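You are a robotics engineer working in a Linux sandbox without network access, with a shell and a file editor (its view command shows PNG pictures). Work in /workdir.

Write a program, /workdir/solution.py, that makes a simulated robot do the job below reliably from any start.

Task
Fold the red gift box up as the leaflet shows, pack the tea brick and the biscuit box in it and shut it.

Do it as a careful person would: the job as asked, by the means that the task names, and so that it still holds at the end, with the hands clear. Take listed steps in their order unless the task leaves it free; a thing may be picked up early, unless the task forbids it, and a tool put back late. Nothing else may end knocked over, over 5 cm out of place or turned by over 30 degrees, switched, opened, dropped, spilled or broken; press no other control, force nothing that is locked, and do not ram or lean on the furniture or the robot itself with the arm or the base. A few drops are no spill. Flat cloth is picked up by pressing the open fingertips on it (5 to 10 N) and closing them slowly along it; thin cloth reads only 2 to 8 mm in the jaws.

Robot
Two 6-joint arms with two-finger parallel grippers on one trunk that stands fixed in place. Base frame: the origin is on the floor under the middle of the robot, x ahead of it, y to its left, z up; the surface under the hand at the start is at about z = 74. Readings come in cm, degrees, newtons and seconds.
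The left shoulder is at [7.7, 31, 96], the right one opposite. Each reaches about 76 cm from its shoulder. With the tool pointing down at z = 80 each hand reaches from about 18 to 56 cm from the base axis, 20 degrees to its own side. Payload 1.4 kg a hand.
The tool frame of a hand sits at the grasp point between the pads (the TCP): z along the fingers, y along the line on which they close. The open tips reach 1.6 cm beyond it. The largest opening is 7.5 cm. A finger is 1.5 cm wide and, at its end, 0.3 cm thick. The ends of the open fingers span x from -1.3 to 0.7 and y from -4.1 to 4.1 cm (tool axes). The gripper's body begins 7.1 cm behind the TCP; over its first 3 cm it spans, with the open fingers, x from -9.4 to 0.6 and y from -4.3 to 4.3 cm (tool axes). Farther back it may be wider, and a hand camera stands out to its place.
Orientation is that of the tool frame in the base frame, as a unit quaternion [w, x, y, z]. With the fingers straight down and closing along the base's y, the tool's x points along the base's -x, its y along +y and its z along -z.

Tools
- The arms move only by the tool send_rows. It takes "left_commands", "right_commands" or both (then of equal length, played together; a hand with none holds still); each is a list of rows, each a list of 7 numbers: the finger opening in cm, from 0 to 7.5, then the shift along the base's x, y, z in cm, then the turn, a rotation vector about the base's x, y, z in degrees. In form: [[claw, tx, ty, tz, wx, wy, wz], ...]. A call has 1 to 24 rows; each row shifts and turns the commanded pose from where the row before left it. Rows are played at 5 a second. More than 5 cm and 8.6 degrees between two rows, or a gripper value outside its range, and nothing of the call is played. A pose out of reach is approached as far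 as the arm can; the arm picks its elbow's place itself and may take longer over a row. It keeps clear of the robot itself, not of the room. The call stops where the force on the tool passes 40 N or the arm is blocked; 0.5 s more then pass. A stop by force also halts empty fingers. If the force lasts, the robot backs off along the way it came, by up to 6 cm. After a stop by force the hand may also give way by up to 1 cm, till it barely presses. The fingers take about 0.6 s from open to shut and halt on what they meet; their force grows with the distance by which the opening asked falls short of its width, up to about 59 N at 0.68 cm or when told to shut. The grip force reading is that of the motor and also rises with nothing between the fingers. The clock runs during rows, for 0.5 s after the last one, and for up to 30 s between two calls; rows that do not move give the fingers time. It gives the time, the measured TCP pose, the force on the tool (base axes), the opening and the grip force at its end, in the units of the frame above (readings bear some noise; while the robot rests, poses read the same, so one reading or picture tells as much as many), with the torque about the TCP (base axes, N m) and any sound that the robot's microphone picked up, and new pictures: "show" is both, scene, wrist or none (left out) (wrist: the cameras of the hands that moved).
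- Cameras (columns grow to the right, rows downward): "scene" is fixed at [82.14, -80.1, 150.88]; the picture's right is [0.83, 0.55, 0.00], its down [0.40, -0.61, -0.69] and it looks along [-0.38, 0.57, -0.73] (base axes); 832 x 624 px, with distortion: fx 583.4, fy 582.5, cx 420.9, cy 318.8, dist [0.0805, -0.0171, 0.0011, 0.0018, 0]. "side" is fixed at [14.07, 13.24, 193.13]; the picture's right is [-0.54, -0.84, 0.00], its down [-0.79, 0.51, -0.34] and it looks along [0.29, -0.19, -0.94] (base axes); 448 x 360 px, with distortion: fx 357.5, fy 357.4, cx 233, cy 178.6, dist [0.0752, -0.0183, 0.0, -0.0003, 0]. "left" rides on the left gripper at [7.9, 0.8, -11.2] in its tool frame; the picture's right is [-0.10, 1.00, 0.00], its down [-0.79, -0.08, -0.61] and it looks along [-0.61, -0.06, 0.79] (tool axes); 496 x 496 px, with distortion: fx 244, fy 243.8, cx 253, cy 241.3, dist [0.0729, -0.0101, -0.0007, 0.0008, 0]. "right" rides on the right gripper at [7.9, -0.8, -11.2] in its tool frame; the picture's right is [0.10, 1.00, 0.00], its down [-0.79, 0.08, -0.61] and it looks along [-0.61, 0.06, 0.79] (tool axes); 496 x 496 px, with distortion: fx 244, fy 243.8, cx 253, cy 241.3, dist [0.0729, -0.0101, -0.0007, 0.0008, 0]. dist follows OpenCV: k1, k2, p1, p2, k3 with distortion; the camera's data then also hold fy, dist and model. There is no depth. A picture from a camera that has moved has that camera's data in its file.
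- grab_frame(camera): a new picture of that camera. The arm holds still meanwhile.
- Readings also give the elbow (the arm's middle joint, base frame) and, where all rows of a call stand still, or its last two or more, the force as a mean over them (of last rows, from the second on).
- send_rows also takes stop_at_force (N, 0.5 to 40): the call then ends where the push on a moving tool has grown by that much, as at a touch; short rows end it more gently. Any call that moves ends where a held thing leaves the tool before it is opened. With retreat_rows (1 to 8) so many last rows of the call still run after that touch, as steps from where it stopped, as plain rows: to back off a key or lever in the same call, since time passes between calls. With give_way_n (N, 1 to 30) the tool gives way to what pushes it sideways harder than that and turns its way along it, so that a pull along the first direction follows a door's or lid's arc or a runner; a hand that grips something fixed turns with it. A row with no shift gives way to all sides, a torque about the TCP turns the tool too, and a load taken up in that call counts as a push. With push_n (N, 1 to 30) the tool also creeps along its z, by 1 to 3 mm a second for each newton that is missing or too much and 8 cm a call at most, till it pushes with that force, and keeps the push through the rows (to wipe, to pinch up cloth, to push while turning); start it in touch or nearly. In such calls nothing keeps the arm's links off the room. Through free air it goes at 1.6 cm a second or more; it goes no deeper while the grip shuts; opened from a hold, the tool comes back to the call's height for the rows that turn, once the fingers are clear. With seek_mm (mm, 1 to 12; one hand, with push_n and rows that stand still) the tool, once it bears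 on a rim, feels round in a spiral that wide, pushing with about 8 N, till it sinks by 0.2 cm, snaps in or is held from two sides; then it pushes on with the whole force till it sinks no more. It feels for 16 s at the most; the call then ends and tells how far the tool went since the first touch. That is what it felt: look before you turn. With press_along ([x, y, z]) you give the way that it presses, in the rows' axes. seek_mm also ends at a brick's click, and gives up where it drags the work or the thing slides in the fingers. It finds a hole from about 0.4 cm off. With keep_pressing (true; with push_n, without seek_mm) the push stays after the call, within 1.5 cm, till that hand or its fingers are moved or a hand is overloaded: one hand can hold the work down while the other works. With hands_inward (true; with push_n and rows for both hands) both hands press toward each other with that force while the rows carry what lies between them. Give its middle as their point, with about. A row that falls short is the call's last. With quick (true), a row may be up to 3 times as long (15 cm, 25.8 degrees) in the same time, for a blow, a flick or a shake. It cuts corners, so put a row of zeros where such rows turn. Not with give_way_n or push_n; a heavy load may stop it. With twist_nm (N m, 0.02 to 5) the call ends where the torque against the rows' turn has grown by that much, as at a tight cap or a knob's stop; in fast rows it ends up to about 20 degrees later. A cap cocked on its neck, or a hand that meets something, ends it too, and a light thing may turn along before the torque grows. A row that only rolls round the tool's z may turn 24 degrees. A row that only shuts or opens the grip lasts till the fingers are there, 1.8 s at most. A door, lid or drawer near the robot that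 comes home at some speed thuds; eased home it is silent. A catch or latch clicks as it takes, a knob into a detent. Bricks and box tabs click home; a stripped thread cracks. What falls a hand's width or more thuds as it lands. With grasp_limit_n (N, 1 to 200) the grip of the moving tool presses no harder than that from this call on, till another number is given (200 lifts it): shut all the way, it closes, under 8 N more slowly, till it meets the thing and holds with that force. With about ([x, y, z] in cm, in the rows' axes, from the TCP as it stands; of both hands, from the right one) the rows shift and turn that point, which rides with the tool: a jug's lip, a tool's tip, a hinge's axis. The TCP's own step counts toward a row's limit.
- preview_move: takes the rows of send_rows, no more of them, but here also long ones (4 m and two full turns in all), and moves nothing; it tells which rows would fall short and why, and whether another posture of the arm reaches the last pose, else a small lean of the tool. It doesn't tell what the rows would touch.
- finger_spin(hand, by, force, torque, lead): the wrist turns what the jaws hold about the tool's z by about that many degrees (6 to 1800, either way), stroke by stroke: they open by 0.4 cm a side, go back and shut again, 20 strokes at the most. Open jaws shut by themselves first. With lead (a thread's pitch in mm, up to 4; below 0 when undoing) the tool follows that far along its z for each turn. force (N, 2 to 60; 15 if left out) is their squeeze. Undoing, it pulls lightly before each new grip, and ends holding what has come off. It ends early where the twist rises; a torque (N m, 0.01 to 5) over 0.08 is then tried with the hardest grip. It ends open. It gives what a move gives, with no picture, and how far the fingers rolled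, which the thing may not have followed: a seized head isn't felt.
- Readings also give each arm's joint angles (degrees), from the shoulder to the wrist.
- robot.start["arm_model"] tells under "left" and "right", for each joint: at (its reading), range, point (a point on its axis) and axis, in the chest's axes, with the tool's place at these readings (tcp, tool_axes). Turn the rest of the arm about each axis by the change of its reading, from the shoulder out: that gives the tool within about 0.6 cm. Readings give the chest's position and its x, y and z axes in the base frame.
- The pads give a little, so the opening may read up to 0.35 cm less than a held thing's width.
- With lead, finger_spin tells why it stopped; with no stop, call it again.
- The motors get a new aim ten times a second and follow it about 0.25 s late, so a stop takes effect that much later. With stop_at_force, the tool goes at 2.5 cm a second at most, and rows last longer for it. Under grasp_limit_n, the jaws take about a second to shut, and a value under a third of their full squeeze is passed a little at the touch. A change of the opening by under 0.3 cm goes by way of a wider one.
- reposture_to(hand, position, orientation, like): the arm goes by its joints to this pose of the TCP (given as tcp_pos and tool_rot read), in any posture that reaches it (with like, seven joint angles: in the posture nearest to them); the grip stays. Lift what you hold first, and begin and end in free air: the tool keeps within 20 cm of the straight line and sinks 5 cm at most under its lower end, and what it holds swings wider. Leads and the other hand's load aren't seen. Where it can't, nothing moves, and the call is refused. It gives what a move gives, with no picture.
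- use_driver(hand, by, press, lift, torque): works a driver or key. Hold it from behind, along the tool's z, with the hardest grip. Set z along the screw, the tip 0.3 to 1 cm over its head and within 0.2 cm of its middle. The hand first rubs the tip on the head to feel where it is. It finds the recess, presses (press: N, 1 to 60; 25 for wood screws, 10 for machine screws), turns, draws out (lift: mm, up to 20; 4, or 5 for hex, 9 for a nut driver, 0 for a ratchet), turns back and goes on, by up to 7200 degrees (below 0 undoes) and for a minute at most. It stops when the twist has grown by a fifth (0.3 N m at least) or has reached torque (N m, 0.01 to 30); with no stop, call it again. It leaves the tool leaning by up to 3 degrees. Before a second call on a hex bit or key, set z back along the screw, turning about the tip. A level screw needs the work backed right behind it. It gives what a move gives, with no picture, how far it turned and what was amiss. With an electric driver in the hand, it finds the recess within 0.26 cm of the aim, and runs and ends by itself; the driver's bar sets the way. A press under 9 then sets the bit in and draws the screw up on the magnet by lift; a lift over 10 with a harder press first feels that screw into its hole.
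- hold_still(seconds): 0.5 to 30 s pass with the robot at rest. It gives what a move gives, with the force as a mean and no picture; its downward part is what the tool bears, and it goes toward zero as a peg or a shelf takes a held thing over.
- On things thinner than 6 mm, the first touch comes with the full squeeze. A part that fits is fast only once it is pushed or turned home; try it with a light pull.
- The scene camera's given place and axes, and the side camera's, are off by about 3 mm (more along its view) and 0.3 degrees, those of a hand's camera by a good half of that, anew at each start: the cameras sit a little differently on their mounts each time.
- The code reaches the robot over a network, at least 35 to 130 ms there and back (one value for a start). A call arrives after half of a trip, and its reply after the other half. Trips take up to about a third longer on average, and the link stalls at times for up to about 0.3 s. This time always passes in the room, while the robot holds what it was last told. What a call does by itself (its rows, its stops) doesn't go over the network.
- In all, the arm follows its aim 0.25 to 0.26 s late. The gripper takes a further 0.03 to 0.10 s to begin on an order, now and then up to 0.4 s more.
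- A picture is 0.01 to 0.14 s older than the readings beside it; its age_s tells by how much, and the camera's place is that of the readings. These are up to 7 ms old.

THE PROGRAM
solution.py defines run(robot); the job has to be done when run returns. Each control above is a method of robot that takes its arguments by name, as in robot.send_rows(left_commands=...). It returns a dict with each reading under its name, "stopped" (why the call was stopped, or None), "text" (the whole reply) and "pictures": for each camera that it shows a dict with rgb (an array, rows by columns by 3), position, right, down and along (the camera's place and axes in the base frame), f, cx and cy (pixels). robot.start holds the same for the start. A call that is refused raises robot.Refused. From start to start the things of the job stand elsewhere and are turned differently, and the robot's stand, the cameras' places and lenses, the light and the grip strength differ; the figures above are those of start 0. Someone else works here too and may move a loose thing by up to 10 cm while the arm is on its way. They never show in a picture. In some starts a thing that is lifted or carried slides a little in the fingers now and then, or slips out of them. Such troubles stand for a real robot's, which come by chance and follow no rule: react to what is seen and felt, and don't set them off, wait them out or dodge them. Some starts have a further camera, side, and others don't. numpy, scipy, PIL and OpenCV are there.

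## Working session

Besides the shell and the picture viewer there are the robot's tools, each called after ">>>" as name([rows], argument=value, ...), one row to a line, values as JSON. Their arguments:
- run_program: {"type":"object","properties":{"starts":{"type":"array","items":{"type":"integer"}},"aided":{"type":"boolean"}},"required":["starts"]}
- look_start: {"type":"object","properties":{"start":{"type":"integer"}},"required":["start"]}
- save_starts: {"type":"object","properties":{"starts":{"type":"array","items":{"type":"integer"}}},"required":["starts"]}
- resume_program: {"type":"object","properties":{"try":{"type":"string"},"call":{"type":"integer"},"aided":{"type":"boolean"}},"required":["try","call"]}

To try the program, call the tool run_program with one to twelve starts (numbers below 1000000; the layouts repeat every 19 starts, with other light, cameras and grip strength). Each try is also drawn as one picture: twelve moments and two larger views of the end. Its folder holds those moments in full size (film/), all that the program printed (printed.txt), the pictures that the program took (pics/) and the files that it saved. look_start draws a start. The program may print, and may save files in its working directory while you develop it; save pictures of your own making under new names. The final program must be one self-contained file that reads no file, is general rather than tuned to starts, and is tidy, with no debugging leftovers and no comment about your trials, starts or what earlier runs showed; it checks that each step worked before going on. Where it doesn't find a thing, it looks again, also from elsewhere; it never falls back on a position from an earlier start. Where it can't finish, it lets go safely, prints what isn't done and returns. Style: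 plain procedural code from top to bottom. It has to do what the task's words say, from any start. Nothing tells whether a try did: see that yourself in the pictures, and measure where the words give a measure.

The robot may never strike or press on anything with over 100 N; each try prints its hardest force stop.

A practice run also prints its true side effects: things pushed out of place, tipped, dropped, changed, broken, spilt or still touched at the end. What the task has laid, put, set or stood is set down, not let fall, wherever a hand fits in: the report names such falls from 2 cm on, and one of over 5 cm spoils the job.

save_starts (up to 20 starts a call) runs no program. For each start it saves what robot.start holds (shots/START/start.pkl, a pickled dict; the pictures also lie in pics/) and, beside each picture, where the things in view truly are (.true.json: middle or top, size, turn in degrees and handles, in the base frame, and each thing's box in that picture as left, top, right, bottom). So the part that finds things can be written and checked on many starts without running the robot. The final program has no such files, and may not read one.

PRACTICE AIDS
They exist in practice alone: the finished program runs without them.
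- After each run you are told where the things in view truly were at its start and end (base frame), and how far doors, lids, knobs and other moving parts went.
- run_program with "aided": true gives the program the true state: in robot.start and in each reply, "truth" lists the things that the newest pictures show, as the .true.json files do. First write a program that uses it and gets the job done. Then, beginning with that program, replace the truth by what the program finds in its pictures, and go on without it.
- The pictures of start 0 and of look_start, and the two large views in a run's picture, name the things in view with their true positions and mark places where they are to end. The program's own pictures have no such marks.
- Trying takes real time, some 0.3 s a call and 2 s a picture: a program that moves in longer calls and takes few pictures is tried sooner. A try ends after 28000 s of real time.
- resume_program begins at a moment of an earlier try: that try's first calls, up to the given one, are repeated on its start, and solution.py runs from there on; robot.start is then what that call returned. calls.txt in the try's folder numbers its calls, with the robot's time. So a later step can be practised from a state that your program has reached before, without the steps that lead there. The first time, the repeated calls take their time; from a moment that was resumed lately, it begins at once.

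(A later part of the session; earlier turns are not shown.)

>>> run_program(starts=[48,49,50,51,52,53,54,55,56,57,58,59], aided=true)

```text
start 48: the program ran to its end; ended at 807 s after 396 calls; force stops 0; side effects: none; picture: runs/063_start48/film.png
truly, at the start (base frame, cm): red gift box middle [30.7, 0.0, 74.1], turned -64.0 degrees; tea brick middle [58.8, 24.4, 75.0], turned -6.0 degrees; red gift box inside top [31.1, 0.2, 74.3], turned -64.0 degrees; biscuit box middle [46.7, -33.5, 74.9], turned 134.0 degrees; red gift box right front ear middle [27.8, -14.8, 74.1], turned to -0.0 degrees (shut 90.0, open 0.0); red gift box right outer wall middle [36.4, -11.8, 74.1], turned to -0.0 degrees (shut 90.0, open 0.0); red gift box right wall top middle [37.9, -15.0, 74.1], turned to 0.0 degrees (shut 90.0, open 0.0); red gift box right inner wall middle [39.4, -18.2, 74.1], turned to 0.0 degrees (shut 90.0, open 0.0); red gift box front wall middle [22.5, -3.9, 74.1], turned to 0.0 degrees (shut 90.0, open 0.0); red gift box right back ear middle [44.1, -7.0, 74.1], turned to 0.0 degrees (shut 90.0, open 0.0); red gift box back wall middle [39.0, 4.0, 74.1], turned to -0.0 degrees (shut 90.0, open 0.0); red gift box right lid wing middle [51.9, -2.1, 74.1], turned to 0.0 degrees (shut 90.0, open 0.0); red gift box left front ear middle [17.3, 7.1, 74.1], turned to -0.0 degrees (shut 90.0, open 0.0); red gift box left outer wall middle [25.1, 11.8, 74.1], turned to -0.0 degrees (shut 90.0, open 0.0); red gift box lid middle [47.1, 7.9, 74.1], turned to -0.0 degrees (shut 90.0, open 0.0); red gift box left back ear middle [33.6, 14.9, 74.1], turned to 0.0 degrees (shut 90.0, open 0.0)
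truly, at the end (base frame, cm): red gift box middle [37.1, 11.9, 74.1], turned -93.0 degrees; tea brick middle [38.3, 15.0, 75.3], turned -3.0 degrees; red gift box inside top [37.5, 11.9, 74.3], turned -93.0 degrees; biscuit box middle [37.2, 8.1, 75.2], turned 177.0 degrees; red gift box left wall top middle [37.6, 21.4, 80.7], turned to 82.7 degrees (shut 90.0, open 0.0); red gift box right wall top middle [36.6, 2.4, 80.7], turned to 85.0 degrees (shut 90.0, open 0.0); red gift box left front ear middle [34.2, 21.6, 77.4], turned to 89.5 degrees (shut 90.0, open 0.0); red gift box left outer wall middle [37.6, 21.7, 77.4], turned to 89.6 degrees (shut 90.0, open 0.0); red gift box left inner wall middle [37.6, 21.0, 77.5], turned to 96.6 degrees (shut 90.0, open 0.0); red gift box right outer wall middle [36.6, 2.0, 77.4], turned to 89.6 degrees (shut 90.0, open 0.0); red gift box left lid wing middle [38.5, 20.2, 78.0], turned to 97.6 degrees (shut 90.0, open 0.0); red gift box right inner wall middle [36.7, 2.7, 77.5], turned to 94.4 degrees (shut 90.0, open 0.0); red gift box right front ear middle [33.2, 2.6, 77.4], turned to 89.5 degrees (shut 90.0, open 0.0); red gift box left back ear middle [41.2, 21.2, 77.5], turned to 89.5 degrees (shut 90.0, open 0.0); red gift box right lid wing middle [37.6, 3.5, 78.0], turned to 97.4 degrees (shut 90.0, open 0.0); red gift box right back ear middle [40.3, 2.2, 77.5], turned to 89.5 degrees (shut 90.0, open 0.0)
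truly, parts that move: red gift box right front ear turns from 90 (shut) to 0 (open) degrees: -0 at the start, -24.6 to 152.4 on the way, 89.5 at the end; red gift box right outer wall turns from 90 (shut) to 0 (open) degrees: -0 at the start, -0.1 to 90.7 on the way, 89.6 at the end; red gift box right wall top turns from 90 (shut) to 0 (open) degrees: 0 at the start, -0.1 to 99.1 on the way, 85 at the end; red gift box right inner wall turns from 90 (shut) to 0 (open) degrees: 0 at the start, -0.1 to 108.3 on the way, 94.4 at the end; red gift box front wall turns from 90 (shut) to 0 (open) degrees: 0 at the start, 0 to 145.3 on the way, 86.7 at the end; red gift box right back ear turns from 90 (shut) to 0 (open) degrees: 0 at the start, -0.1 to 170.8 on the way, 89.5 at the end; red gift box back wall turns from 90 (shut) to 0 (open) degrees: -0 at the start, -0.4 to 92.1 on the way, 84 at the end; red gift box right lid wing turns from 90 (shut) to 0 (open) degrees: 0 at the start, 0 to 172 on the way, 97.4 at the end
#396 The box is folded, packed and shut.

start 49: the program ran to its end; ended at 820 s after 409 calls; force stops 0; side effects: none; picture: runs/063_start49/film.png
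truly, at the start (base frame, cm): red gift box middle [37.1, 5.5, 74.1], turned -77.0 degrees; tea brick middle [39.8, 43.6, 75.0], turned 19.0 degrees; red gift box inside top [37.5, 5.6, 74.3], turned -77.0 degrees; biscuit box middle [48.0, -23.2, 74.9], turned -136.0 degrees; red gift box right front ear middle [31.1, -8.4, 74.1], turned to -0.0 degrees (shut 90.0, open 0.0); red gift box front wall middle [28.2, 3.4, 74.1], turned to 0.0 degrees (shut 90.0, open 0.0); red gift box right outer wall middle [40.1, -7.3, 74.1], turned to -0.0 degrees (shut 90.0, open 0.0); red gift box right wall top middle [40.9, -10.7, 74.1], turned to 0.0 degrees (shut 90.0, open 0.0); red gift box left front ear middle [25.5, 15.2, 74.1], turned to -0.0 degrees (shut 90.0, open 0.0); red gift box left wall top middle [33.2, 21.7, 74.1], turned to 0.0 degrees (shut 90.0, open 0.0); red gift box left outer wall middle [34.1, 18.2, 74.1], turned to -0.0 degrees (shut 90.0, open 0.0); red gift box right inner wall middle [41.8, -14.2, 74.1], turned to 0.0 degrees (shut 90.0, open 0.0); red gift box left inner wall middle [32.4, 25.2, 74.1], turned to 0.0 degrees (shut 90.0, open 0.0); red gift box left back ear middle [43.1, 19.4, 74.1], turned to 0.0 degrees (shut 90.0, open 0.0); red gift box right back ear middle [48.7, -4.2, 74.1], turned to 0.0 degrees (shut 90.0, open 0.0); red gift box back wall middle [46.0, 7.6, 74.1], turned to -0.0 degrees (shut 90.0, open 0.0)
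truly, at the end (base frame, cm): red gift box middle [38.6, 11.6, 74.1], turned -92.0 degrees; tea brick middle [39.4, 14.5, 75.3], turned -1.0 degrees; red gift box inside top [39.0, 11.6, 74.3], turned -92.0 degrees; biscuit box middle [39.0, 7.7, 75.2], turned 178.0 degrees; red gift box left wall top middle [39.0, 21.1, 80.7], turned to 90.1 degrees (shut 90.0, open 0.0); red gift box right wall top middle [38.3, 2.1, 80.7], turned to 83.9 degrees (shut 90.0, open 0.0); red gift box left front ear middle [35.7, 21.2, 77.3], turned to 89.5 degrees (shut 90.0, open 0.0); red gift box left outer wall middle [39.0, 21.4, 77.4], turned to 89.6 degrees (shut 90.0, open 0.0); red gift box left inner wall middle [39.0, 20.7, 77.5], turned to 89.2 degrees (shut 90.0, open 0.0); red gift box right outer wall middle [38.3, 1.7, 77.4], turned to 89.6 degrees (shut 90.0, open 0.0); red gift box left lid wing middle [39.6, 19.9, 78.0], turned to 97.3 degrees (shut 90.0, open 0.0); red gift box right front ear middle [34.9, 2.2, 77.3], turned to 89.5 degrees (shut 90.0, open 0.0); red gift box right inner wall middle [38.3, 2.4, 77.5], turned to 95.4 degrees (shut 90.0, open 0.0); red gift box left back ear middle [42.5, 21.0, 77.4], turned to 89.5 degrees (shut 90.0, open 0.0); red gift box right lid wing middle [39.0, 3.2, 78.0], turned to 98.2 degrees (shut 90.0, open 0.0); red gift box right back ear middle [41.8, 1.9, 77.4], turned to 89.5 degrees (shut 90.0, open 0.0)
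truly, parts that move: red gift box right front ear turns from 90 (shut) to 0 (open) degrees: -0 at the start, -27.9 to 153.3 on the way, 89.5 at the end; red gift box front wall turns from 90 (shut) to 0 (open) degrees: 0 at the start, 0 to 147 on the way, 88.6 at the end; red gift box right outer wall turns from 90 (shut) to 0 (open) degrees: -0 at the start, -0.1 to 90.5 on the way, 89.6 at the end; red gift box right wall top turns from 90 (shut) to 0 (open) degrees: 0 at the start, -0.2 to 99.5 on the way, 83.9 at the end; red gift box left front ear turns from 90 (shut) to 0 (open) degrees: -0 at the start, -27.9 to 153.3 on the way, 89.5 at the end; red gift box left wall top turns from 90 (shut) to 0 (open) degrees: 0 at the start, -0.1 to 99.3 on the way, 90.1 at the end; red gift box left outer wall turns from 90 (shut) to 0 (open) degrees: -0 at the start, -0.1 to 90.4 on the way, 89.6 at the end; red gift box right inner wall turns from 90 (shut) to 0 (open) degrees: 0 at the start, 0 to 109.6 on the way, 95.4 at the end
#409 The box is folded, packed and shut.

start 50: the program ran to its end; ended at 745 s after 340 calls; force stops 0; side effects: none; picture: runs/063_start50/film.png
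truly, at the start (base frame, cm): red gift box middle [44.4, 0.3, 74.1], turned -83.0 degrees; tea brick middle [68.8, 19.1, 75.0], turned 165.0 degrees; red gift box inside top [44.8, 0.3, 74.3], turned -83.0 degrees; biscuit box middle [52.6, -33.0, 74.9], turned 148.0 degrees; red gift box left inner wall middle [42.0, 20.3, 74.1], turned to 0.0 degrees (shut 90.0, open 0.0); red gift box left wall top middle [42.4, 16.8, 74.1], turned to 0.0 degrees (shut 90.0, open 0.0); red gift box right inner wall middle [46.8, -19.8, 74.1], turned to 0.0 degrees (shut 90.0, open 0.0); red gift box left front ear middle [34.0, 11.2, 74.1], turned to -0.0 degrees (shut 90.0, open 0.0); red gift box right front ear middle [36.9, -12.8, 74.1], turned to -0.0 degrees (shut 90.0, open 0.0); red gift box left outer wall middle [42.8, 13.3, 74.1], turned to -0.0 degrees (shut 90.0, open 0.0); red gift box right wall top middle [46.4, -16.3, 74.1], turned to 0.0 degrees (shut 90.0, open 0.0)
truly, at the end (base frame, cm): red gift box middle [37.3, 11.2, 74.1], turned -93.0 degrees; tea brick middle [38.4, 14.1, 75.3], turned 177.0 degrees; red gift box inside top [37.7, 11.2, 74.3], turned -93.0 degrees; biscuit box middle [37.6, 7.4, 75.2], turned 177.0 degrees; red gift box left wall top middle [37.7, 20.7, 80.6], turned to 90.8 degrees (shut 90.0, open 0.0); red gift box right wall top middle [36.8, 1.7, 80.7], turned to 82.7 degrees (shut 90.0, open 0.0); red gift box left front ear middle [34.4, 20.8, 77.3], turned to 89.5 degrees (shut 90.0, open 0.0); red gift box left outer wall middle [37.8, 21.0, 77.4], turned to 89.6 degrees (shut 90.0, open 0.0); red gift box left inner wall middle [37.7, 20.3, 77.4], turned to 88.5 degrees (shut 90.0, open 0.0); red gift box right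 outer wall middle [36.8, 1.3, 77.4], turned to 89.6 degrees (shut 90.0, open 0.0); red gift box left lid wing middle [38.5, 19.5, 78.0], turned to 97.8 degrees (shut 90.0, open 0.0); red gift box right front ear middle [33.5, 1.8, 77.3], turned to 89.5 degrees (shut 90.0, open 0.0); red gift box right inner wall middle [36.8, 2.0, 77.5], turned to 96.6 degrees (shut 90.0, open 0.0); red gift box right lid wing middle [37.7, 2.8, 78.0], turned to 98.1 degrees (shut 90.0, open 0.0); red gift box right back ear middle [40.4, 1.5, 77.5], turned to 89.5 degrees (shut 90.0, open 0.0); red gift box left back ear middle [41.3, 20.5, 77.5], turned to 89.5 degrees (shut 90.0, open 0.0)
truly, parts that move: red gift box left inner wall turns from 90 (shut) to 0 (open) degrees: 0 at the start, 0 to 99.2 on the way, 88.5 at the end; red gift box left wall top turns from 90 (shut) to 0 (open) degrees: 0 at the start, 0 to 98.7 on the way, 90.8 at the end; red gift box right inner wall turns from 90 (shut) to 0 (open) degrees: 0 at the start, -0.1 to 110.1 on the way, 96.6 at the end; red gift box left front ear turns from 90 (shut) to 0 (open) degrees: -0 at the start, -25.5 to 152.8 on the way, 89.5 at the end; red gift box right front ear turns from 90 (shut) to 0 (open) degrees: -0 at the start, -25.5 to 152.9 on the way, 89.5 at the end; red gift box left outer wall turns from 90 (shut) to 0 (open) degrees: -0 at the start, -0.1 to 90.4 on the way, 89.6 at the end; red gift box right wall top turns from 90 (shut) to 0 (open) degrees: 0 at the start, 0 to 99 on the way, 82.7 at the end; red gift box right outer wall turns from 90 (shut) to 0 (open) degrees: -0 at the start, -0.1 to 90.8 on the way, 89.6 at the end
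#340 The box is folded, packed and shut.

start 51: the program ran to its end; ended at 724 s after 347 calls; force stops 0; side effects: none; picture: runs/063_start51/film.png
truly, at the start (base frame, cm): red gift box middle [36.5, 3.5, 74.1], turned -63.0 degrees; tea brick middle [64.1, 23.3, 75.0], turned 131.0 degrees; red gift box inside top [36.8, 3.7, 74.3], turned -63.0 degrees; biscuit box middle [43.3, -32.0, 74.9], turned 141.0 degrees; red gift box left back ear middle [39.0, 18.4, 74.1], turned to 0.0 degrees (shut 90.0, open 0.0); red gift box left wall top middle [28.9, 18.4, 74.1], turned to 0.0 degrees (shut 90.0, open 0.0); red gift box left outer wall middle [30.6, 15.2, 74.1], turned to -0.0 degrees (shut 90.0, open 0.0); red gift box left inner wall middle [27.3, 21.6, 74.1], turned to 0.0 degrees (shut 90.0, open 0.0); red gift box right front ear middle [33.9, -11.3, 74.1], turned to -0.0 degrees (shut 90.0, open 0.0); red gift box left lid wing middle [47.7, 21.7, 74.1], turned to 0.0 degrees (shut 90.0, open 0.0); red gift box left front ear middle [22.9, 10.3, 74.1], turned to -0.0 degrees (shut 90.0, open 0.0); red gift box back wall middle [44.6, 7.7, 74.1], turned to -0.0 degrees (shut 90.0, open 0.0); red gift box right outer wall middle [42.4, -8.2, 74.1], turned to -0.0 degrees (shut 90.0, open 0.0); red gift box front wall middle [28.3, -0.6, 74.1], turned to 0.0 degrees (shut 90.0, open 0.0); red gift box right wall top middle [44.0, -11.4, 74.1], turned to 0.0 degrees (shut 90.0, open 0.0); red gift box right inner wall middle [45.6, -14.5, 74.1], turned to 0.0 degrees (shut 90.0, open 0.0)
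truly, at the end (base frame, cm): red gift box middle [37.2, 11.3, 74.1], turned -94.0 degrees; tea brick middle [38.3, 14.4, 75.3], turned 175.0 degrees; red gift box inside top [37.6, 11.3, 74.3], turned -94.0 degrees; biscuit box middle [37.2, 7.6, 75.2], turned 177.0 degrees; red gift box left wall top middle [37.9, 20.8, 80.6], turned to 93.4 degrees (shut 90.0, open 0.0); red gift box right wall top middle [36.4, 1.8, 80.7], turned to 85.2 degrees (shut 90.0, open 0.0); red gift box left front ear middle [34.6, 21.0, 77.3], turned to 89.5 degrees (shut 90.0, open 0.0); red gift box left outer wall middle [38.0, 21.1, 77.4], turned to 89.6 degrees (shut 90.0, open 0.0); red gift box right outer wall middle [36.4, 1.5, 77.4], turned to 89.6 degrees (shut 90.0, open 0.0); red gift box left inner wall middle [37.9, 20.4, 77.4], turned to 86.0 degrees (shut 90.0, open 0.0); red gift box left lid wing middle [38.6, 19.6, 78.0], turned to 97.4 degrees (shut 90.0, open 0.0); red gift box right inner wall middle [36.5, 2.2, 77.5], turned to 94.1 degrees (shut 90.0, open 0.0); red gift box right lid wing middle [37.3, 2.9, 78.0], turned to 97.4 degrees (shut 90.0, open 0.0); red gift box left back ear middle [41.5, 20.5, 77.5], turned to 89.5 degrees (shut 90.0, open 0.0); red gift box lid middle [37.9, 11.2, 80.4], turned to 97.3 degrees (shut 90.0, open 0.0); red gift box front wall middle [31.3, 11.8, 77.4], turned to 89.2 degrees (shut 90.0, open 0.0)
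truly, parts that move: red gift box left back ear turns from 90 (shut) to 0 (open) degrees: 0 at the start, -0.1 to 171.4 on the way, 89.5 at the end; red gift box left wall top turns from 90 (shut) to 0 (open) degrees: 0 at the start, 0 to 99.2 on the way, 93.4 at the end; red gift box left outer wall turns from 90 (shut) to 0 (open) degrees: -0 at the start, -0.1 to 90.4 on the way, 89.6 at the end; red gift box left inner wall turns from 90 (shut) to 0 (open) degrees: 0 at the start, 0 to 105.7 on the way, 86 at the end; red gift box right front ear turns from 90 (shut) to 0 (open) degrees: -0 at the start, -27.1 to 152.9 on the way, 89.5 at the end; red gift box left lid wing turns from 90 (shut) to 0 (open) degrees: 0 at the start, 0 to 172 on the way, 97.4 at the end; red gift box left front ear turns from 90 (shut) to 0 (open) degrees: -0 at the start, -27.1 to 152.7 on the way, 89.5 at the end; red gift box back wall turns from 90 (shut) to 0 (open) degrees: -0 at the start, -0.2 to 92.3 on the way, 85 at the end
#347 The box is folded, packed and shut.

start 52: the program ran to its end; ended at 712 s after 339 calls; force stops 0; side effects: none; picture: runs/063_start52/film.png
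truly, at the start (base frame, cm): red gift box middle [40.0, 1.8, 74.1], turned -97.0 degrees; tea brick middle [53.2, 23.2, 75.0], turned -133.0 degrees; red gift box inside top [40.4, 1.7, 74.3], turned -97.0 degrees; biscuit box middle [48.5, -25.8, 74.9], turned 175.0 degrees; red gift box left inner wall middle [42.3, 21.9, 74.1], turned to 0.0 degrees (shut 90.0, open 0.0); red gift box right inner wall middle [37.7, -18.3, 74.1], turned to 0.0 degrees (shut 90.0, open 0.0); red gift box left wall top middle [41.9, 18.4, 74.1], turned to 0.0 degrees (shut 90.0, open 0.0); red gift box right wall top middle [38.1, -14.8, 74.1], turned to 0.0 degrees (shut 90.0, open 0.0); red gift box left front ear middle [32.4, 14.9, 74.1], turned to -0.0 degrees (shut 90.0, open 0.0); red gift box left outer wall middle [41.5, 14.8, 74.1], turned to -0.0 degrees (shut 90.0, open 0.0)
truly, at the end (base frame, cm): red gift box middle [36.9, 11.1, 74.1], turned -95.0 degrees; tea brick middle [38.3, 14.3, 75.3], turned 175.0 degrees; red gift box inside top [37.3, 11.1, 74.3], turned -95.0 degrees; biscuit box middle [37.0, 7.6, 75.2], turned 175.0 degrees; red gift box left wall top middle [37.6, 20.6, 80.7], turned to 84.4 degrees (shut 90.0, open 0.0); red gift box right wall top middle [36.1, 1.6, 80.7], turned to 83.1 degrees (shut 90.0, open 0.0); red gift box left front ear middle [34.3, 20.9, 77.3], turned to 89.5 degrees (shut 90.0, open 0.0); red gift box left outer wall middle [37.7, 21.0, 77.4], turned to 89.6 degrees (shut 90.0, open 0.0); red gift box right outer wall middle [36.0, 1.3, 77.4], turned to 89.6 degrees (shut 90.0, open 0.0); red gift box left inner wall middle [37.6, 20.2, 77.5], turned to 94.9 degrees (shut 90.0, open 0.0); red gift box right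 inner wall middle [36.1, 2.0, 77.5], turned to 96.3 degrees (shut 90.0, open 0.0); red gift box left lid wing middle [38.4, 19.4, 78.0], turned to 97.5 degrees (shut 90.0, open 0.0); red gift box right front ear middle [32.7, 1.9, 77.3], turned to 89.5 degrees (shut 90.0, open 0.0); red gift box right back ear middle [39.7, 1.4, 77.5], turned to 89.5 degrees (shut 90.0, open 0.0); red gift box right lid wing middle [37.1, 2.7, 78.0], turned to 97.4 degrees (shut 90.0, open 0.0); red gift box left back ear middle [41.3, 20.3, 77.5], turned to 89.5 degrees (shut 90.0, open 0.0)
truly, parts that move: red gift box left inner wall turns from 90 (shut) to 0 (open) degrees: 0 at the start, 0 to 99.6 on the way, 94.9 at the end; red gift box right inner wall turns from 90 (shut) to 0 (open) degrees: 0 at the start, 0 to 109.9 on the way, 96.3 at the end; red gift box left wall top turns from 90 (shut) to 0 (open) degrees: 0 at the start, 0 to 93.3 on the way, 84.4 at the end; red gift box right wall top turns from 90 (shut) to 0 (open) degrees: 0 at the start, 0 to 99 on the way, 83.1 at the end; red gift box left front ear turns from 90 (shut) to 0 (open) degrees: -0 at the start, -23.9 to 152.7 on the way, 89.5 at the end; red gift box left outer wall turns from 90 (shut) to 0 (open) degrees: -0 at the start, -0.2 to 90.5 on the way, 89.6 at the end; red gift box right outer wall turns from 90 (shut) to 0 (open) degrees: -0 at the start, -0.1 to 90.7 on the way, 89.6 at the end; red gift box right back ear turns from 90 (shut) to 0 (open) degrees: 0 at the start, -0.1 to 169.7 on the way, 89.5 at the end
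#339 The box is folded, packed and shut.

start 53: the program ran to its end; ended at 718 s after 344 calls; force stops 0; side effects: none; picture: runs/063_start53/film.png
truly, at the start (base frame, cm): red gift box middle [35.0, -0.3, 74.1], turned -92.0 degrees; tea brick middle [48.7, 19.1, 75.0], turned -80.0 degrees; red gift box inside top [35.4, -0.3, 74.3], turned -92.0 degrees; biscuit box middle [49.3, -28.4, 74.9], turned -14.0 degrees; red gift box left inner wall middle [35.6, 19.9, 74.1], turned to 0.0 degrees (shut 90.0, open 0.0); red gift box right inner wall middle [34.5, -20.5, 74.1], turned to 0.0 degrees (shut 90.0, open 0.0); red gift box left wall top middle [35.5, 16.4, 74.1], turned to 0.0 degrees (shut 90.0, open 0.0); red gift box right wall top middle [34.6, -17.0, 74.1], turned to 0.0 degrees (shut 90.0, open 0.0); red gift box right outer wall middle [34.7, -13.4, 74.1], turned to -0.0 degrees (shut 90.0, open 0.0); red gift box right front ear middle [25.7, -12.2, 74.1], turned to -0.0 degrees (shut 90.0, open 0.0); red gift box left outer wall middle [35.4, 12.8, 74.1], turned to -0.0 degrees (shut 90.0, open 0.0); red gift box left front ear middle [26.4, 12.1, 74.1], turned to -0.0 degrees (shut 90.0, open 0.0)
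truly, at the end (base frame, cm): red gift box middle [36.7, 11.3, 74.1], turned -94.0 degrees; tea brick middle [37.5, 14.2, 75.3], turned -4.0 degrees; red gift box inside top [37.1, 11.3, 74.3], turned -94.0 degrees; biscuit box middle [36.8, 7.6, 75.2], turned -4.0 degrees; red gift box left wall top middle [37.4, 20.8, 80.7], turned to 85.8 degrees (shut 90.0, open 0.0); red gift box right wall top middle [36.0, 1.8, 80.7], turned to 82.8 degrees (shut 90.0, open 0.0); red gift box left front ear middle [34.1, 21.1, 77.3], turned to 89.5 degrees (shut 90.0, open 0.0); red gift box left outer wall middle [37.5, 21.2, 77.4], turned to 89.6 degrees (shut 90.0, open 0.0); red gift box right outer wall middle [36.0, 1.5, 77.4], turned to 89.6 degrees (shut 90.0, open 0.0); red gift box left inner wall middle [37.4, 20.4, 77.5], turned to 93.5 degrees (shut 90.0, open 0.0); red gift box left lid wing middle [38.2, 19.6, 78.0], turned to 97.4 degrees (shut 90.0, open 0.0); red gift box right inner wall middle [36.1, 2.2, 77.5], turned to 96.5 degrees (shut 90.0, open 0.0); red gift box right back ear middle [39.6, 1.6, 77.5], turned to 89.5 degrees (shut 90.0, open 0.0); red gift box right lid wing middle [37.0, 2.9, 78.0], turned to 97.4 degrees (shut 90.0, open 0.0); red gift box right front ear middle [32.7, 2.1, 77.3], turned to 89.5 degrees (shut 90.0, open 0.0); red gift box left back ear middle [41.0, 20.6, 77.5], turned to 89.5 degrees (shut 90.0, open 0.0)
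truly, parts that move: red gift box left inner wall turns from 90 (shut) to 0 (open) degrees: 0 at the start, 0 to 108.2 on the way, 93.5 at the end; red gift box right inner wall turns from 90 (shut) to 0 (open) degrees: 0 at the start, 0 to 108.7 on the way, 96.5 at the end; red gift box left wall top turns from 90 (shut) to 0 (open) degrees: 0 at the start, 0 to 96.2 on the way, 85.8 at the end; red gift box right wall top turns from 90 (shut) to 0 (open) degrees: 0 at the start, 0 to 98.6 on the way, 82.8 at the end; red gift box right outer wall turns from 90 (shut) to 0 (open) degrees: -0 at the start, -0.1 to 92.2 on the way, 89.6 at the end; red gift box right front ear turns from 90 (shut) to 0 (open) degrees: -0 at the start, -16.7 to 152.2 on the way, 89.5 at the end; red gift box left outer wall turns from 90 (shut) to 0 (open) degrees: -0 at the start, -0.1 to 90.4 on the way, 89.6 at the end; red gift box left front ear turns from 90 (shut) to 0 (open) degrees: -0 at the start, -16.7 to 152.4 on the way, 89.5 at the end
#344 The box is folded, packed and shut.

start 54: the program ran to its end; ended at 775 s after 371 calls; force stops 0; side effects: none; picture: runs/063_start54/film.png
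truly, at the start (base frame, cm): red gift box middle [35.0, -1.1, 74.1], turned -78.0 degrees; tea brick middle [60.4, 24.1, 75.0], turned 52.0 degrees; red gift box inside top [35.4, -1.0, 74.3], turned -78.0 degrees; biscuit box middle [55.7, -26.5, 74.9], turned -47.0 degrees; red gift box left inner wall middle [30.8, 18.7, 74.1], turned to 0.0 degrees (shut 90.0, open 0.0); red gift box right inner wall middle [39.1, -20.9, 74.1], turned to 0.0 degrees (shut 90.0, open 0.0); red gift box left wall top middle [31.6, 15.2, 74.1], turned to 0.0 degrees (shut 90.0, open 0.0); red gift box right wall top middle [38.4, -17.4, 74.1], turned to 0.0 degrees (shut 90.0, open 0.0); red gift box left outer wall middle [32.3, 11.7, 74.1], turned to -0.0 degrees (shut 90.0, open 0.0); red gift box right front ear middle [28.6, -14.8, 74.1], turned to -0.0 degrees (shut 90.0, open 0.0); red gift box right outer wall middle [37.6, -13.9, 74.1], turned to -0.0 degrees (shut 90.0, open 0.0); red gift box left back ear middle [41.3, 12.6, 74.1], turned to 0.0 degrees (shut 90.0, open 0.0)
truly, at the end (base frame, cm): red gift box middle [38.2, 11.3, 74.1], turned -93.0 degrees; tea brick middle [39.3, 14.5, 75.3], turned -4.0 degrees; red gift box inside top [38.6, 11.3, 74.3], turned -93.0 degrees; biscuit box middle [38.3, 7.7, 75.2], turned -3.0 degrees; red gift box left wall top middle [38.8, 20.8, 80.7], turned to 85.7 degrees (shut 90.0, open 0.0); red gift box right wall top middle [37.7, 1.8, 80.7], turned to 82.6 degrees (shut 90.0, open 0.0); red gift box left front ear middle [35.5, 21.0, 77.3], turned to 89.5 degrees (shut 90.0, open 0.0); red gift box left outer wall middle [38.8, 21.1, 77.4], turned to 89.6 degrees (shut 90.0, open 0.0); red gift box right outer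 wall middle [37.7, 1.5, 77.4], turned to 89.6 degrees (shut 90.0, open 0.0); red gift box left inner wall middle [38.8, 20.4, 77.5], turned to 93.7 degrees (shut 90.0, open 0.0); red gift box right front ear middle [34.3, 2.0, 77.3], turned to 89.5 degrees (shut 90.0, open 0.0); red gift box right inner wall middle [37.7, 2.2, 77.5], turned to 96.7 degrees (shut 90.0, open 0.0); red gift box left lid wing middle [39.6, 19.6, 78.0], turned to 97.5 degrees (shut 90.0, open 0.0); red gift box right lid wing middle [38.6, 2.9, 78.0], turned to 97.5 degrees (shut 90.0, open 0.0); red gift box right back ear middle [41.3, 1.6, 77.5], turned to 89.5 degrees (shut 90.0, open 0.0); red gift box left back ear middle [42.4, 20.6, 77.5], turned to 89.5 degrees (shut 90.0, open 0.0)
truly, parts that move: red gift box left inner wall turns from 90 (shut) to 0 (open) degrees: 0 at the start, 0 to 108.8 on the way, 93.7 at the end; red gift box right inner wall turns from 90 (shut) to 0 (open) degrees: 0 at the start, 0 to 109.7 on the way, 96.7 at the end; red gift box left wall top turns from 90 (shut) to 0 (open) degrees: 0 at the start, 0 to 99.2 on the way, 85.7 at the end; red gift box right wall top turns from 90 (shut) to 0 (open) degrees: 0 at the start, 0 to 98.9 on the way, 82.6 at the end; red gift box left outer wall turns from 90 (shut) to 0 (open) degrees: -0 at the start, -0.1 to 90.4 on the way, 89.6 at the end; red gift box right front ear turns from 90 (shut) to 0 (open) degrees: -0 at the start, -24 to 153.1 on the way, 89.5 at the end; red gift box right outer wall turns from 90 (shut) to 0 (open) degrees: -0 at the start, -0.2 to 91.4 on the way, 89.6 at the end; red gift box left back ear turns from 90 (shut) to 0 (open) degrees: 0 at the start, 0 to 171.7 on the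 way, 89.5 at the end
#371 The box is folded, packed and shut.

start 55: the program ran to its end; ended at 753 s after 362 calls; force stops 0; side effects: none; picture: runs/063_start55/film.png
truly, at the start (base frame, cm): red gift box middle [40.6, 3.0, 74.1], turned -60.0 degrees; tea brick middle [52.3, 37.5, 75.0], turned 82.0 degrees; red gift box inside top [41.0, 3.2, 74.3], turned -60.0 degrees; biscuit box middle [48.9, -27.9, 74.9], turned 1.0 degrees; red gift box right front ear middle [38.9, -12.0, 74.1], turned to -0.0 degrees (shut 90.0, open 0.0); red gift box front wall middle [32.7, -1.6, 74.1], turned to 0.0 degrees (shut 90.0, open 0.0); red gift box right outer wall middle [47.2, -8.4, 74.1], turned to -0.0 degrees (shut 90.0, open 0.0); red gift box right wall top middle [48.9, -11.5, 74.1], turned to 0.0 degrees (shut 90.0, open 0.0); red gift box right inner wall middle [50.7, -14.5, 74.1], turned to 0.0 degrees (shut 90.0, open 0.0); red gift box left front ear middle [26.7, 9.0, 74.1], turned to -0.0 degrees (shut 90.0, open 0.0); red gift box right back ear middle [54.5, -3.0, 74.1], turned to 0.0 degrees (shut 90.0, open 0.0); red gift box back wall middle [48.6, 7.6, 74.1], turned to -0.0 degrees (shut 90.0, open 0.0); red gift box left outer wall middle [34.1, 14.3, 74.1], turned to -0.0 degrees (shut 90.0, open 0.0); red gift box left wall top middle [32.3, 17.4, 74.1], turned to 0.0 degrees (shut 90.0, open 0.0); red gift box left back ear middle [42.4, 18.0, 74.1], turned to 0.0 degrees (shut 90.0, open 0.0); red gift box left inner wall middle [30.5, 20.5, 74.1], turned to 0.0 degrees (shut 90.0, open 0.0)
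truly, at the end (base frame, cm): red gift box middle [38.6, 11.9, 74.1], turned -96.0 degrees; tea brick middle [39.4, 14.5, 75.3], turned -6.0 degrees; red gift box inside top [39.0, 11.9, 74.3], turned -96.0 degrees; biscuit box middle [38.5, 8.1, 75.2], turned -5.0 degrees; red gift box left wall top middle [39.6, 21.4, 80.6], turned to 92.9 degrees (shut 90.0, open 0.0); red gift box right wall top middle [37.6, 2.4, 80.7], turned to 82.2 degrees (shut 90.0, open 0.0); red gift box left front ear middle [36.3, 21.7, 77.3], turned to 89.5 degrees (shut 90.0, open 0.0); red gift box left outer wall middle [39.6, 21.7, 77.4], turned to 89.6 degrees (shut 90.0, open 0.0); red gift box right outer wall middle [37.6, 2.1, 77.4], turned to 89.6 degrees (shut 90.0, open 0.0); red gift box left inner wall middle [39.6, 21.0, 77.4], turned to 86.5 degrees (shut 90.0, open 0.0); red gift box left lid wing middle [40.3, 20.2, 78.0], turned to 97.5 degrees (shut 90.0, open 0.0); red gift box right inner wall middle [37.7, 2.8, 77.5], turned to 97.1 degrees (shut 90.0, open 0.0); red gift box right front ear middle [34.3, 2.8, 77.3], turned to 89.5 degrees (shut 90.0, open 0.0); red gift box right lid wing middle [38.5, 3.5, 78.0], turned to 97.6 degrees (shut 90.0, open 0.0); red gift box right back ear middle [41.2, 2.1, 77.5], turned to 89.5 degrees (shut 90.0, open 0.0); red gift box left back ear middle [43.1, 21.0, 77.5], turned to 89.5 degrees (shut 90.0, open 0.0)
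truly, parts that move: red gift box right front ear turns from 90 (shut) to 0 (open) degrees: -0 at the start, -27.7 to 152.8 on the way, 89.5 at the end; red gift box front wall turns from 90 (shut) to 0 (open) degrees: 0 at the start, 0 to 146.4 on the way, 88.7 at the end; red gift box right outer wall turns from 90 (shut) to 0 (open) degrees: -0 at the start, -0.1 to 90.8 on the way, 89.6 at the end; red gift box right wall top turns from 90 (shut) to 0 (open) degrees: 0 at the start, 0 to 99.4 on the way, 82.2 at the end; red gift box right inner wall turns from 90 (shut) to 0 (open) degrees: 0 at the start, 0 to 110 on the way, 97.1 at the end; red gift box left front ear turns from 90 (shut) to 0 (open) degrees: -0 at the start, -27.7 to 152.8 on the way, 89.5 at the end; red gift box right back ear turns from 90 (shut) to 0 (open) degrees: 0 at the start, -0.1 to 172 on the way, 89.5 at the end; red gift box back wall turns from 90 (shut) to 0 (open) degrees: -0 at the start, -0.3 to 92.3 on the way, 84.8 at the end
#362 The box is folded, packed and shut.

start 56: the program ran to its end; ended at 472 s after 224 calls; force stops 0; side effects: none; picture: runs/063_start56/film.png
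truly, at the start (base frame, cm): red gift box middle [39.9, -1.8, 74.1], turned -92.0 degrees; tea brick middle [61.8, 20.9, 75.0], turned 143.0 degrees; red gift box inside top [40.3, -1.8, 74.3], turned -92.0 degrees; biscuit box middle [39.8, -35.1, 74.9], turned -59.0 degrees; red gift box right wall top middle [39.5, -18.5, 74.1], turned to 0.0 degrees (shut 90.0, open 0.0); red gift box right outer wall middle [39.6, -14.9, 74.1], turned to -0.0 degrees (shut 90.0, open 0.0); red gift box right inner wall middle [39.4, -22.0, 74.1], turned to 0.0 degrees (shut 90.0, open 0.0); red gift box right front ear middle [30.6, -13.7, 74.1], turned to -0.0 degrees (shut 90.0, open 0.0); red gift box right back ear middle [48.6, -14.2, 74.1], turned to 0.0 degrees (shut 90.0, open 0.0); red gift box front wall middle [30.8, -1.6, 74.1], turned to 0.0 degrees (shut 90.0, open 0.0); red gift box back wall middle [49.1, -2.1, 74.1], turned to -0.0 degrees (shut 90.0, open 0.0); red gift box right lid wing middle [57.8, -13.4, 74.1], turned to 0.0 degrees (shut 90.0, open 0.0); red gift box lid middle [58.1, -2.3, 74.1], turned to -0.0 degrees (shut 90.0, open 0.0); red gift box left front ear middle [31.3, 10.5, 74.1], turned to -0.0 degrees (shut 90.0, open 0.0); red gift box left outer wall middle [40.3, 11.3, 74.1], turned to -0.0 degrees (shut 90.0, open 0.0); red gift box left back ear middle [49.3, 10.1, 74.1], turned to 0.0 degrees (shut 90.0, open 0.0)
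truly, at the end (base frame, cm): red gift box middle [36.5, 7.0, 78.1], turned -72.0 degrees; tea brick middle [47.8, 46.9, 75.0], turned 179.0 degrees; red gift box inside top [36.9, 7.1, 78.0], turned -72.0 degrees; biscuit box middle [45.2, -43.2, 74.9], turned 0.0 degrees; red gift box left front ear middle [33.1, 15.8, 83.4], turned to 91.6 degrees (shut 90.0, open 0.0); red gift box left inner wall middle [31.0, 26.3, 78.8], turned to 11.9 degrees (shut 90.0, open 0.0); red gift box left wall top middle [31.5, 22.9, 78.2], turned to 3.2 degrees (shut 90.0, open 0.0); red gift box right inner wall middle [46.5, -5.5, 84.5], turned to 13.4 degrees (shut 90.0, open 0.0); red gift box left outer wall middle [32.5, 19.5, 78.2], turned to 0.1 degrees (shut 90.0, open 0.0); red gift box right wall top middle [44.1, -5.5, 82.0], turned to 17.6 degrees (shut 90.0, open 0.0); red gift box right front ear middle [38.8, -2.2, 83.4], turned to 91.4 degrees (shut 90.0, open 0.0); red gift box right outer wall middle [41.7, -3.9, 79.9], turned to 49.0 degrees (shut 90.0, open 0.0); red gift box left back ear middle [40.8, 18.3, 76.8], turned to 89.2 degrees (shut 90.0, open 0.0); red gift box front wall middle [33.9, 6.1, 84.8], turned to 78.5 degrees (shut 90.0, open 0.0); red gift box left lid wing middle [49.1, 22.6, 74.2], turned to 0.5 degrees (shut 90.0, open 0.0); red gift box right back ear middle [46.5, 0.3, 76.8], turned to 92.7 degrees (shut 90.0, open 0.0)
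truly, parts that move: red gift box right wall top turns from 90 (shut) to 0 (open) degrees: 0 at the start, 0 to 36.4 on the way, 17.6 at the end; red gift box right outer wall turns from 90 (shut) to 0 (open) degrees: -0 at the start, -0.1 to 91.2 on the way, 49 at the end; red gift box right inner wall turns from 90 (shut) to 0 (open) degrees: 0 at the start, 0 to 28.2 on the way, 13.4 at the end; red gift box right front ear turns from 90 (shut) to 0 (open) degrees: -0 at the start, -22.9 to 153.1 on the way, 91.4 at the end; red gift box right back ear turns from 90 (shut) to 0 (open) degrees: 0 at the start, -0.2 to 171.4 on the way, 92.7 at the end; red gift box front wall turns from 90 (shut) to 0 (open) degrees: 0 at the start, 0 to 144.7 on the way, 78.5 at the end; red gift box back wall turns from 90 (shut) to 0 (open) degrees: -0 at the start, -2.6 to 92.3 on the way, 41.9 at the end; red gift box right lid wing turns from 90 (shut) to 0 (open) degrees: 0 at the start, 0 to 0.4 on the way, 0.3 at the end
#222 Stopped: the box is not to be made out. Not done: rolling the side walls, packing the goods, shutting the lid.

start 57: the program ran to its end; ended at 774 s after 363 calls; force stops 0; side effects: none; picture: runs/063_start57/film.png
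truly, at the start (base frame, cm): red gift box middle [35.6, -2.2, 74.1], turned -118.0 degrees; tea brick middle [66.3, 18.3, 75.0], turned -11.0 degrees; red gift box inside top [35.9, -2.4, 74.3], turned -118.0 degrees; biscuit box middle [54.4, -39.0, 74.9], turned 98.0 degrees; red gift box left inner wall middle [45.2, 15.6, 74.1], turned to 0.0 degrees (shut 90.0, open 0.0); red gift box right inner wall middle [26.0, -20.0, 74.1], turned to 0.0 degrees (shut 90.0, open 0.0); red gift box left front ear middle [33.4, 12.8, 74.1], turned to -0.0 degrees (shut 90.0, open 0.0); red gift box left wall top middle [43.5, 12.5, 74.1], turned to 0.0 degrees (shut 90.0, open 0.0); red gift box right lid wing middle [46.4, -20.6, 74.1], turned to 0.0 degrees (shut 90.0, open 0.0); red gift box right wall top middle [27.7, -16.9, 74.1], turned to 0.0 degrees (shut 90.0, open 0.0); red gift box right back ear middle [37.8, -17.1, 74.1], turned to 0.0 degrees (shut 90.0, open 0.0)
truly, at the end (base frame, cm): red gift box middle [38.7, 10.4, 74.1], turned -94.0 degrees; tea brick middle [39.3, 13.6, 75.3], turned -3.0 degrees; red gift box inside top [39.1, 10.4, 74.3], turned -94.0 degrees; biscuit box middle [39.0, 7.0, 75.2], turned 177.0 degrees; red gift box left wall top middle [39.3, 20.0, 80.7], turned to 82.0 degrees (shut 90.0, open 0.0); red gift box right wall top middle [38.1, 0.9, 80.7], turned to 82.5 degrees (shut 90.0, open 0.0); red gift box left front ear middle [35.9, 20.2, 77.4], turned to 89.4 degrees (shut 90.0, open 0.0); red gift box left outer wall middle [39.3, 20.3, 77.4], turned to 88.9 degrees (shut 90.0, open 0.0); red gift box right outer wall middle [38.1, 0.6, 77.4], turned to 89.6 degrees (shut 90.0, open 0.0); red gift box right front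 ear middle [34.8, 1.2, 77.4], turned to 89.5 degrees (shut 90.0, open 0.0); red gift box right lid wing middle [38.3, 2.1, 78.3], turned to 97.6 degrees (shut 90.0, open 0.0); red gift box right inner wall middle [38.2, 1.3, 77.5], turned to 96.8 degrees (shut 90.0, open 0.0); red gift box left lid wing middle [39.3, 18.6, 78.4], turned to 103.2 degrees (shut 90.0, open 0.0); red gift box left inner wall middle [39.3, 18.8, 77.7], turned to 83.4 degrees (shut 90.0, open 0.0); red gift box right back ear middle [41.4, 0.7, 77.3], turned to 89.5 degrees (shut 90.0, open 0.0); red gift box left back ear middle [42.6, 19.7, 77.3], turned to 89.5 degrees (shut 90.0, open 0.0)
truly, parts that move: red gift box left inner wall turns from 90 (shut) to 0 (open) degrees: 0 at the start, 0 to 109.5 on the way, 83.4 at the end; red gift box right inner wall turns from 90 (shut) to 0 (open) degrees: 0 at the start, 0 to 109.1 on the way, 96.8 at the end; red gift box left front ear turns from 90 (shut) to 0 (open) degrees: -0 at the start, -28.2 to 153.5 on the way, 89.4 at the end; red gift box left wall top turns from 90 (shut) to 0 (open) degrees: 0 at the start, 0 to 99.4 on the way, 82 at the end; red gift box right lid wing turns from 90 (shut) to 0 (open) degrees: 0 at the start, 0 to 172 on the way, 97.6 at the end; red gift box right wall top turns from 90 (shut) to 0 (open) degrees: 0 at the start, 0 to 99.4 on the way, 82.5 at the end; red gift box right back ear turns from 90 (shut) to 0 (open) degrees: 0 at the start, 0 to 170.1 on the way, 89.5 at the end; red gift box right outer wall turns from 90 (shut) to 0 (open) degrees: -0 at the start, -0.1 to 90.6 on the way, 89.6 at the end
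#361 Stopped: the lid does not go all the way down. Not done: shutting the lid.

start 58: the program ran to its end; ended at 71 s after 27 calls; force stops 0; side effects: none; picture: runs/063_start58/film.png
truly, at the start (base frame, cm): red gift box middle [42.6, 9.1, 74.1], turned -63.0 degrees; tea brick middle [56.5, 37.4, 75.0], turned 28.0 degrees; red gift box inside top [43.0, 9.3, 74.3], turned -63.0 degrees; biscuit box middle [34.8, -24.4, 74.9], turned 43.0 degrees; red gift box right front ear middle [40.0, -5.8, 74.1], turned to -0.0 degrees (shut 90.0, open 0.0); red gift box front wall middle [34.5, 5.0, 74.1], turned to 0.0 degrees (shut 90.0, open 0.0); red gift box right outer wall middle [48.5, -2.6, 74.1], turned to -0.0 degrees (shut 90.0, open 0.0); red gift box left front ear middle [29.1, 15.8, 74.1], turned to -0.0 degrees (shut 90.0, open 0.0); red gift box right wall top middle [50.1, -5.8, 74.1], turned to 0.0 degrees (shut 90.0, open 0.0); red gift box right inner wall middle [51.7, -9.0, 74.1], turned to 0.0 degrees (shut 90.0, open 0.0); red gift box left inner wall middle [33.5, 27.1, 74.1], turned to 0.0 degrees (shut 90.0, open 0.0); red gift box left outer wall middle [36.7, 20.8, 74.1], turned to -0.0 degrees (shut 90.0, open 0.0); red gift box left wall top middle [35.1, 24.0, 74.1], turned to 0.0 degrees (shut 90.0, open 0.0); red gift box right back ear middle [56.1, 2.3, 74.1], turned to 0.0 degrees (shut 90.0, open 0.0); red gift box back wall middle [50.8, 13.2, 74.1], turned to -0.0 degrees (shut 90.0, open 0.0); red gift box left back ear middle [45.2, 24.0, 74.1], turned to 0.0 degrees (shut 90.0, open 0.0)
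truly, at the end (base frame, cm): red gift box middle [42.6, 9.1, 74.1], turned -63.0 degrees; tea brick middle [56.5, 37.4, 75.0], turned 28.0 degrees; red gift box inside top [43.0, 9.3, 74.3], turned -63.0 degrees; biscuit box middle [34.8, -24.4, 74.9], turned 43.0 degrees; red gift box left inner wall middle [33.5, 27.1, 74.1], turned to 0.0 degrees (shut 90.0, open 0.0); red gift box left wall top middle [35.1, 24.0, 74.1], turned to 0.0 degrees (shut 90.0, open 0.0); red gift box left outer wall middle [36.7, 20.8, 74.1], turned to -0.0 degrees (shut 90.0, open 0.0); red gift box left back ear middle [45.2, 24.0, 74.1], turned to 0.0 degrees (shut 90.0, open 0.0); red gift box left lid wing middle [53.9, 27.2, 74.1], turned to 0.0 degrees (shut 90.0, open 0.0); red gift box left front ear middle [29.1, 15.8, 74.1], turned to -0.0 degrees (shut 90.0, open 0.0); leaflet middle [69.3, -36.0, 87.3], turned -84.0 degrees; red gift box back wall middle [50.8, 13.2, 74.1], turned to -0.0 degrees (shut 90.0, open 0.0); red gift box lid middle [58.8, 17.2, 74.1], turned to -0.0 degrees (shut 90.0, open 0.0); red gift box front wall middle [34.5, 5.0, 74.1], turned to 0.0 degrees (shut 90.0, open 0.0); red gift box right front ear middle [40.0, -5.8, 74.1], turned to -0.0 degrees (shut 90.0, open 0.0); red gift box right inner wall middle [51.7, -9.0, 74.1], turned to 0.0 degrees (shut 90.0, open 0.0)
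truly, parts that move: red gift box right front ear turns from 90 (shut) to 0 (open) degrees: -0 at the start, -0 to -0 on the way, -0 at the end; red gift box front wall turns from 90 (shut) to 0 (open) degrees: 0 at the start, 0 to 0 on the way, 0 at the end; red gift box right outer wall turns from 90 (shut) to 0 (open) degrees: -0 at the start, -0 to -0 on the way, -0 at the end; red gift box left front ear turns from 90 (shut) to 0 (open) degrees: -0 at the start, -0 to -0 on the way, -0 at the end; red gift box right wall top turns from 90 (shut) to 0 (open) degrees: 0 at the start, 0 to 0 on the way, 0 at the end; red gift box right inner wall turns from 90 (shut) to 0 (open) degrees: 0 at the start, 0 to 0 on the way, 0 at the end; red gift box left inner wall turns from 90 (shut) to 0 (open) degrees: 0 at the start, 0 to 0 on the way, 0 at the end; red gift box left outer wall turns from 90 (shut) to 0 (open) degrees: -0 at the start, -0 to -0 on the way, -0 at the end
#25 Stopped: an item lies out of reach. Not done: laying out the blank, folding the walls and ears, rolling the side walls, packing the goods, shutting the lid.

start 59: the program ran to its end; ended at 751 s after 344 calls; force stops 0; side effects: none; picture: runs/063_start59/film.png
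truly, at the start (base frame, cm): red gift box middle [28.6, -1.9, 74.1], turned -98.0 degrees; tea brick middle [54.2, 25.1, 75.0], turned 13.0 degrees; red gift box inside top [29.0, -1.9, 74.3], turned -98.0 degrees; biscuit box middle [41.6, -28.9, 74.9], turned -167.0 degrees; red gift box right back ear middle [35.8, -15.2, 74.1], turned to 0.0 degrees (shut 90.0, open 0.0); red gift box right lid wing middle [45.1, -15.5, 74.1], turned to 0.0 degrees (shut 90.0, open 0.0); red gift box right wall top middle [26.3, -18.4, 74.1], turned to 0.0 degrees (shut 90.0, open 0.0); red gift box right outer wall middle [26.8, -14.9, 74.1], turned to -0.0 degrees (shut 90.0, open 0.0); red gift box right inner wall middle [25.8, -21.9, 74.1], turned to 0.0 degrees (shut 90.0, open 0.0); red gift box back wall middle [37.7, -3.2, 74.1], turned to -0.0 degrees (shut 90.0, open 0.0); red gift box lid middle [46.6, -4.5, 74.1], turned to -0.0 degrees (shut 90.0, open 0.0); red gift box right front ear middle [18.0, -12.6, 74.1], turned to -0.0 degrees (shut 90.0, open 0.0); red gift box tuck flap middle [55.1, -5.7, 74.1], turned to -0.0 degrees (shut 90.0, open 0.0); red gift box front wall middle [19.6, -0.6, 74.1], turned to 0.0 degrees (shut 90.0, open 0.0); leaflet middle [69.7, -23.4, 87.3], turned -96.0 degrees; red gift box left lid wing middle [48.2, 6.5, 74.1], turned to 0.0 degrees (shut 90.0, open 0.0)
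truly, at the end (base frame, cm): red gift box middle [37.0, 11.8, 74.1], turned -95.0 degrees; tea brick middle [37.7, 14.8, 75.3], turned -5.0 degrees; red gift box inside top [37.4, 11.7, 74.3], turned -95.0 degrees; biscuit box middle [36.9, 8.1, 75.2], turned 175.0 degrees; red gift box left wall top middle [37.9, 21.2, 80.7], turned to 87.5 degrees (shut 90.0, open 0.0); red gift box right wall top middle [36.2, 2.3, 80.7], turned to 84.6 degrees (shut 90.0, open 0.0); red gift box left front ear middle [34.6, 21.5, 77.3], turned to 89.5 degrees (shut 90.0, open 0.0); red gift box left outer wall middle [37.9, 21.6, 77.4], turned to 89.6 degrees (shut 90.0, open 0.0); red gift box left inner wall middle [37.9, 20.9, 77.5], turned to 91.9 degrees (shut 90.0, open 0.0); red gift box right outer wall middle [36.2, 1.9, 77.4], turned to 89.6 degrees (shut 90.0, open 0.0); red gift box left lid wing middle [38.6, 20.0, 78.0], turned to 97.7 degrees (shut 90.0, open 0.0); red gift box right inner wall middle [36.2, 2.7, 77.5], turned to 94.7 degrees (shut 90.0, open 0.0); red gift box right back ear middle [39.8, 2.0, 77.5], turned to 89.5 degrees (shut 90.0, open 0.0); red gift box right lid wing middle [37.1, 3.3, 78.0], turned to 97.9 degrees (shut 90.0, open 0.0); red gift box right front ear middle [32.9, 2.6, 77.3], turned to 89.5 degrees (shut 90.0, open 0.0); red gift box left back ear middle [41.5, 20.9, 77.5], turned to 89.5 degrees (shut 90.0, open 0.0)
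truly, parts that move: red gift box right back ear turns from 90 (shut) to 0 (open) degrees: 0 at the start, -0.2 to 172 on the way, 89.5 at the end; red gift box right lid wing turns from 90 (shut) to 0 (open) degrees: 0 at the start, 0 to 172 on the way, 97.9 at the end; red gift box right wall top turns from 90 (shut) to 0 (open) degrees: 0 at the start, 0 to 99.3 on the way, 84.6 at the end; red gift box right outer wall turns from 90 (shut) to 0 (open) degrees: -0 at the start, -0.1 to 90.8 on the way, 89.6 at the end; red gift box right inner wall turns from 90 (shut) to 0 (open) degrees: 0 at the start, 0 to 109 on the way, 94.7 at the end; red gift box back wall turns from 90 (shut) to 0 (open) degrees: -0 at the start, -0.7 to 92 on the way, 84.3 at the end; red gift box lid turns from 90 (shut) to 0 (open) degrees: -0 at the start, -1.9 to 98 on the way, 98 at the end; red gift box right front ear turns from 90 (shut) to 0 (open) degrees: -0 at the start, -27.9 to 152.3 on the way, 89.5 at the end
#344 The box is folded, packed and shut.
```

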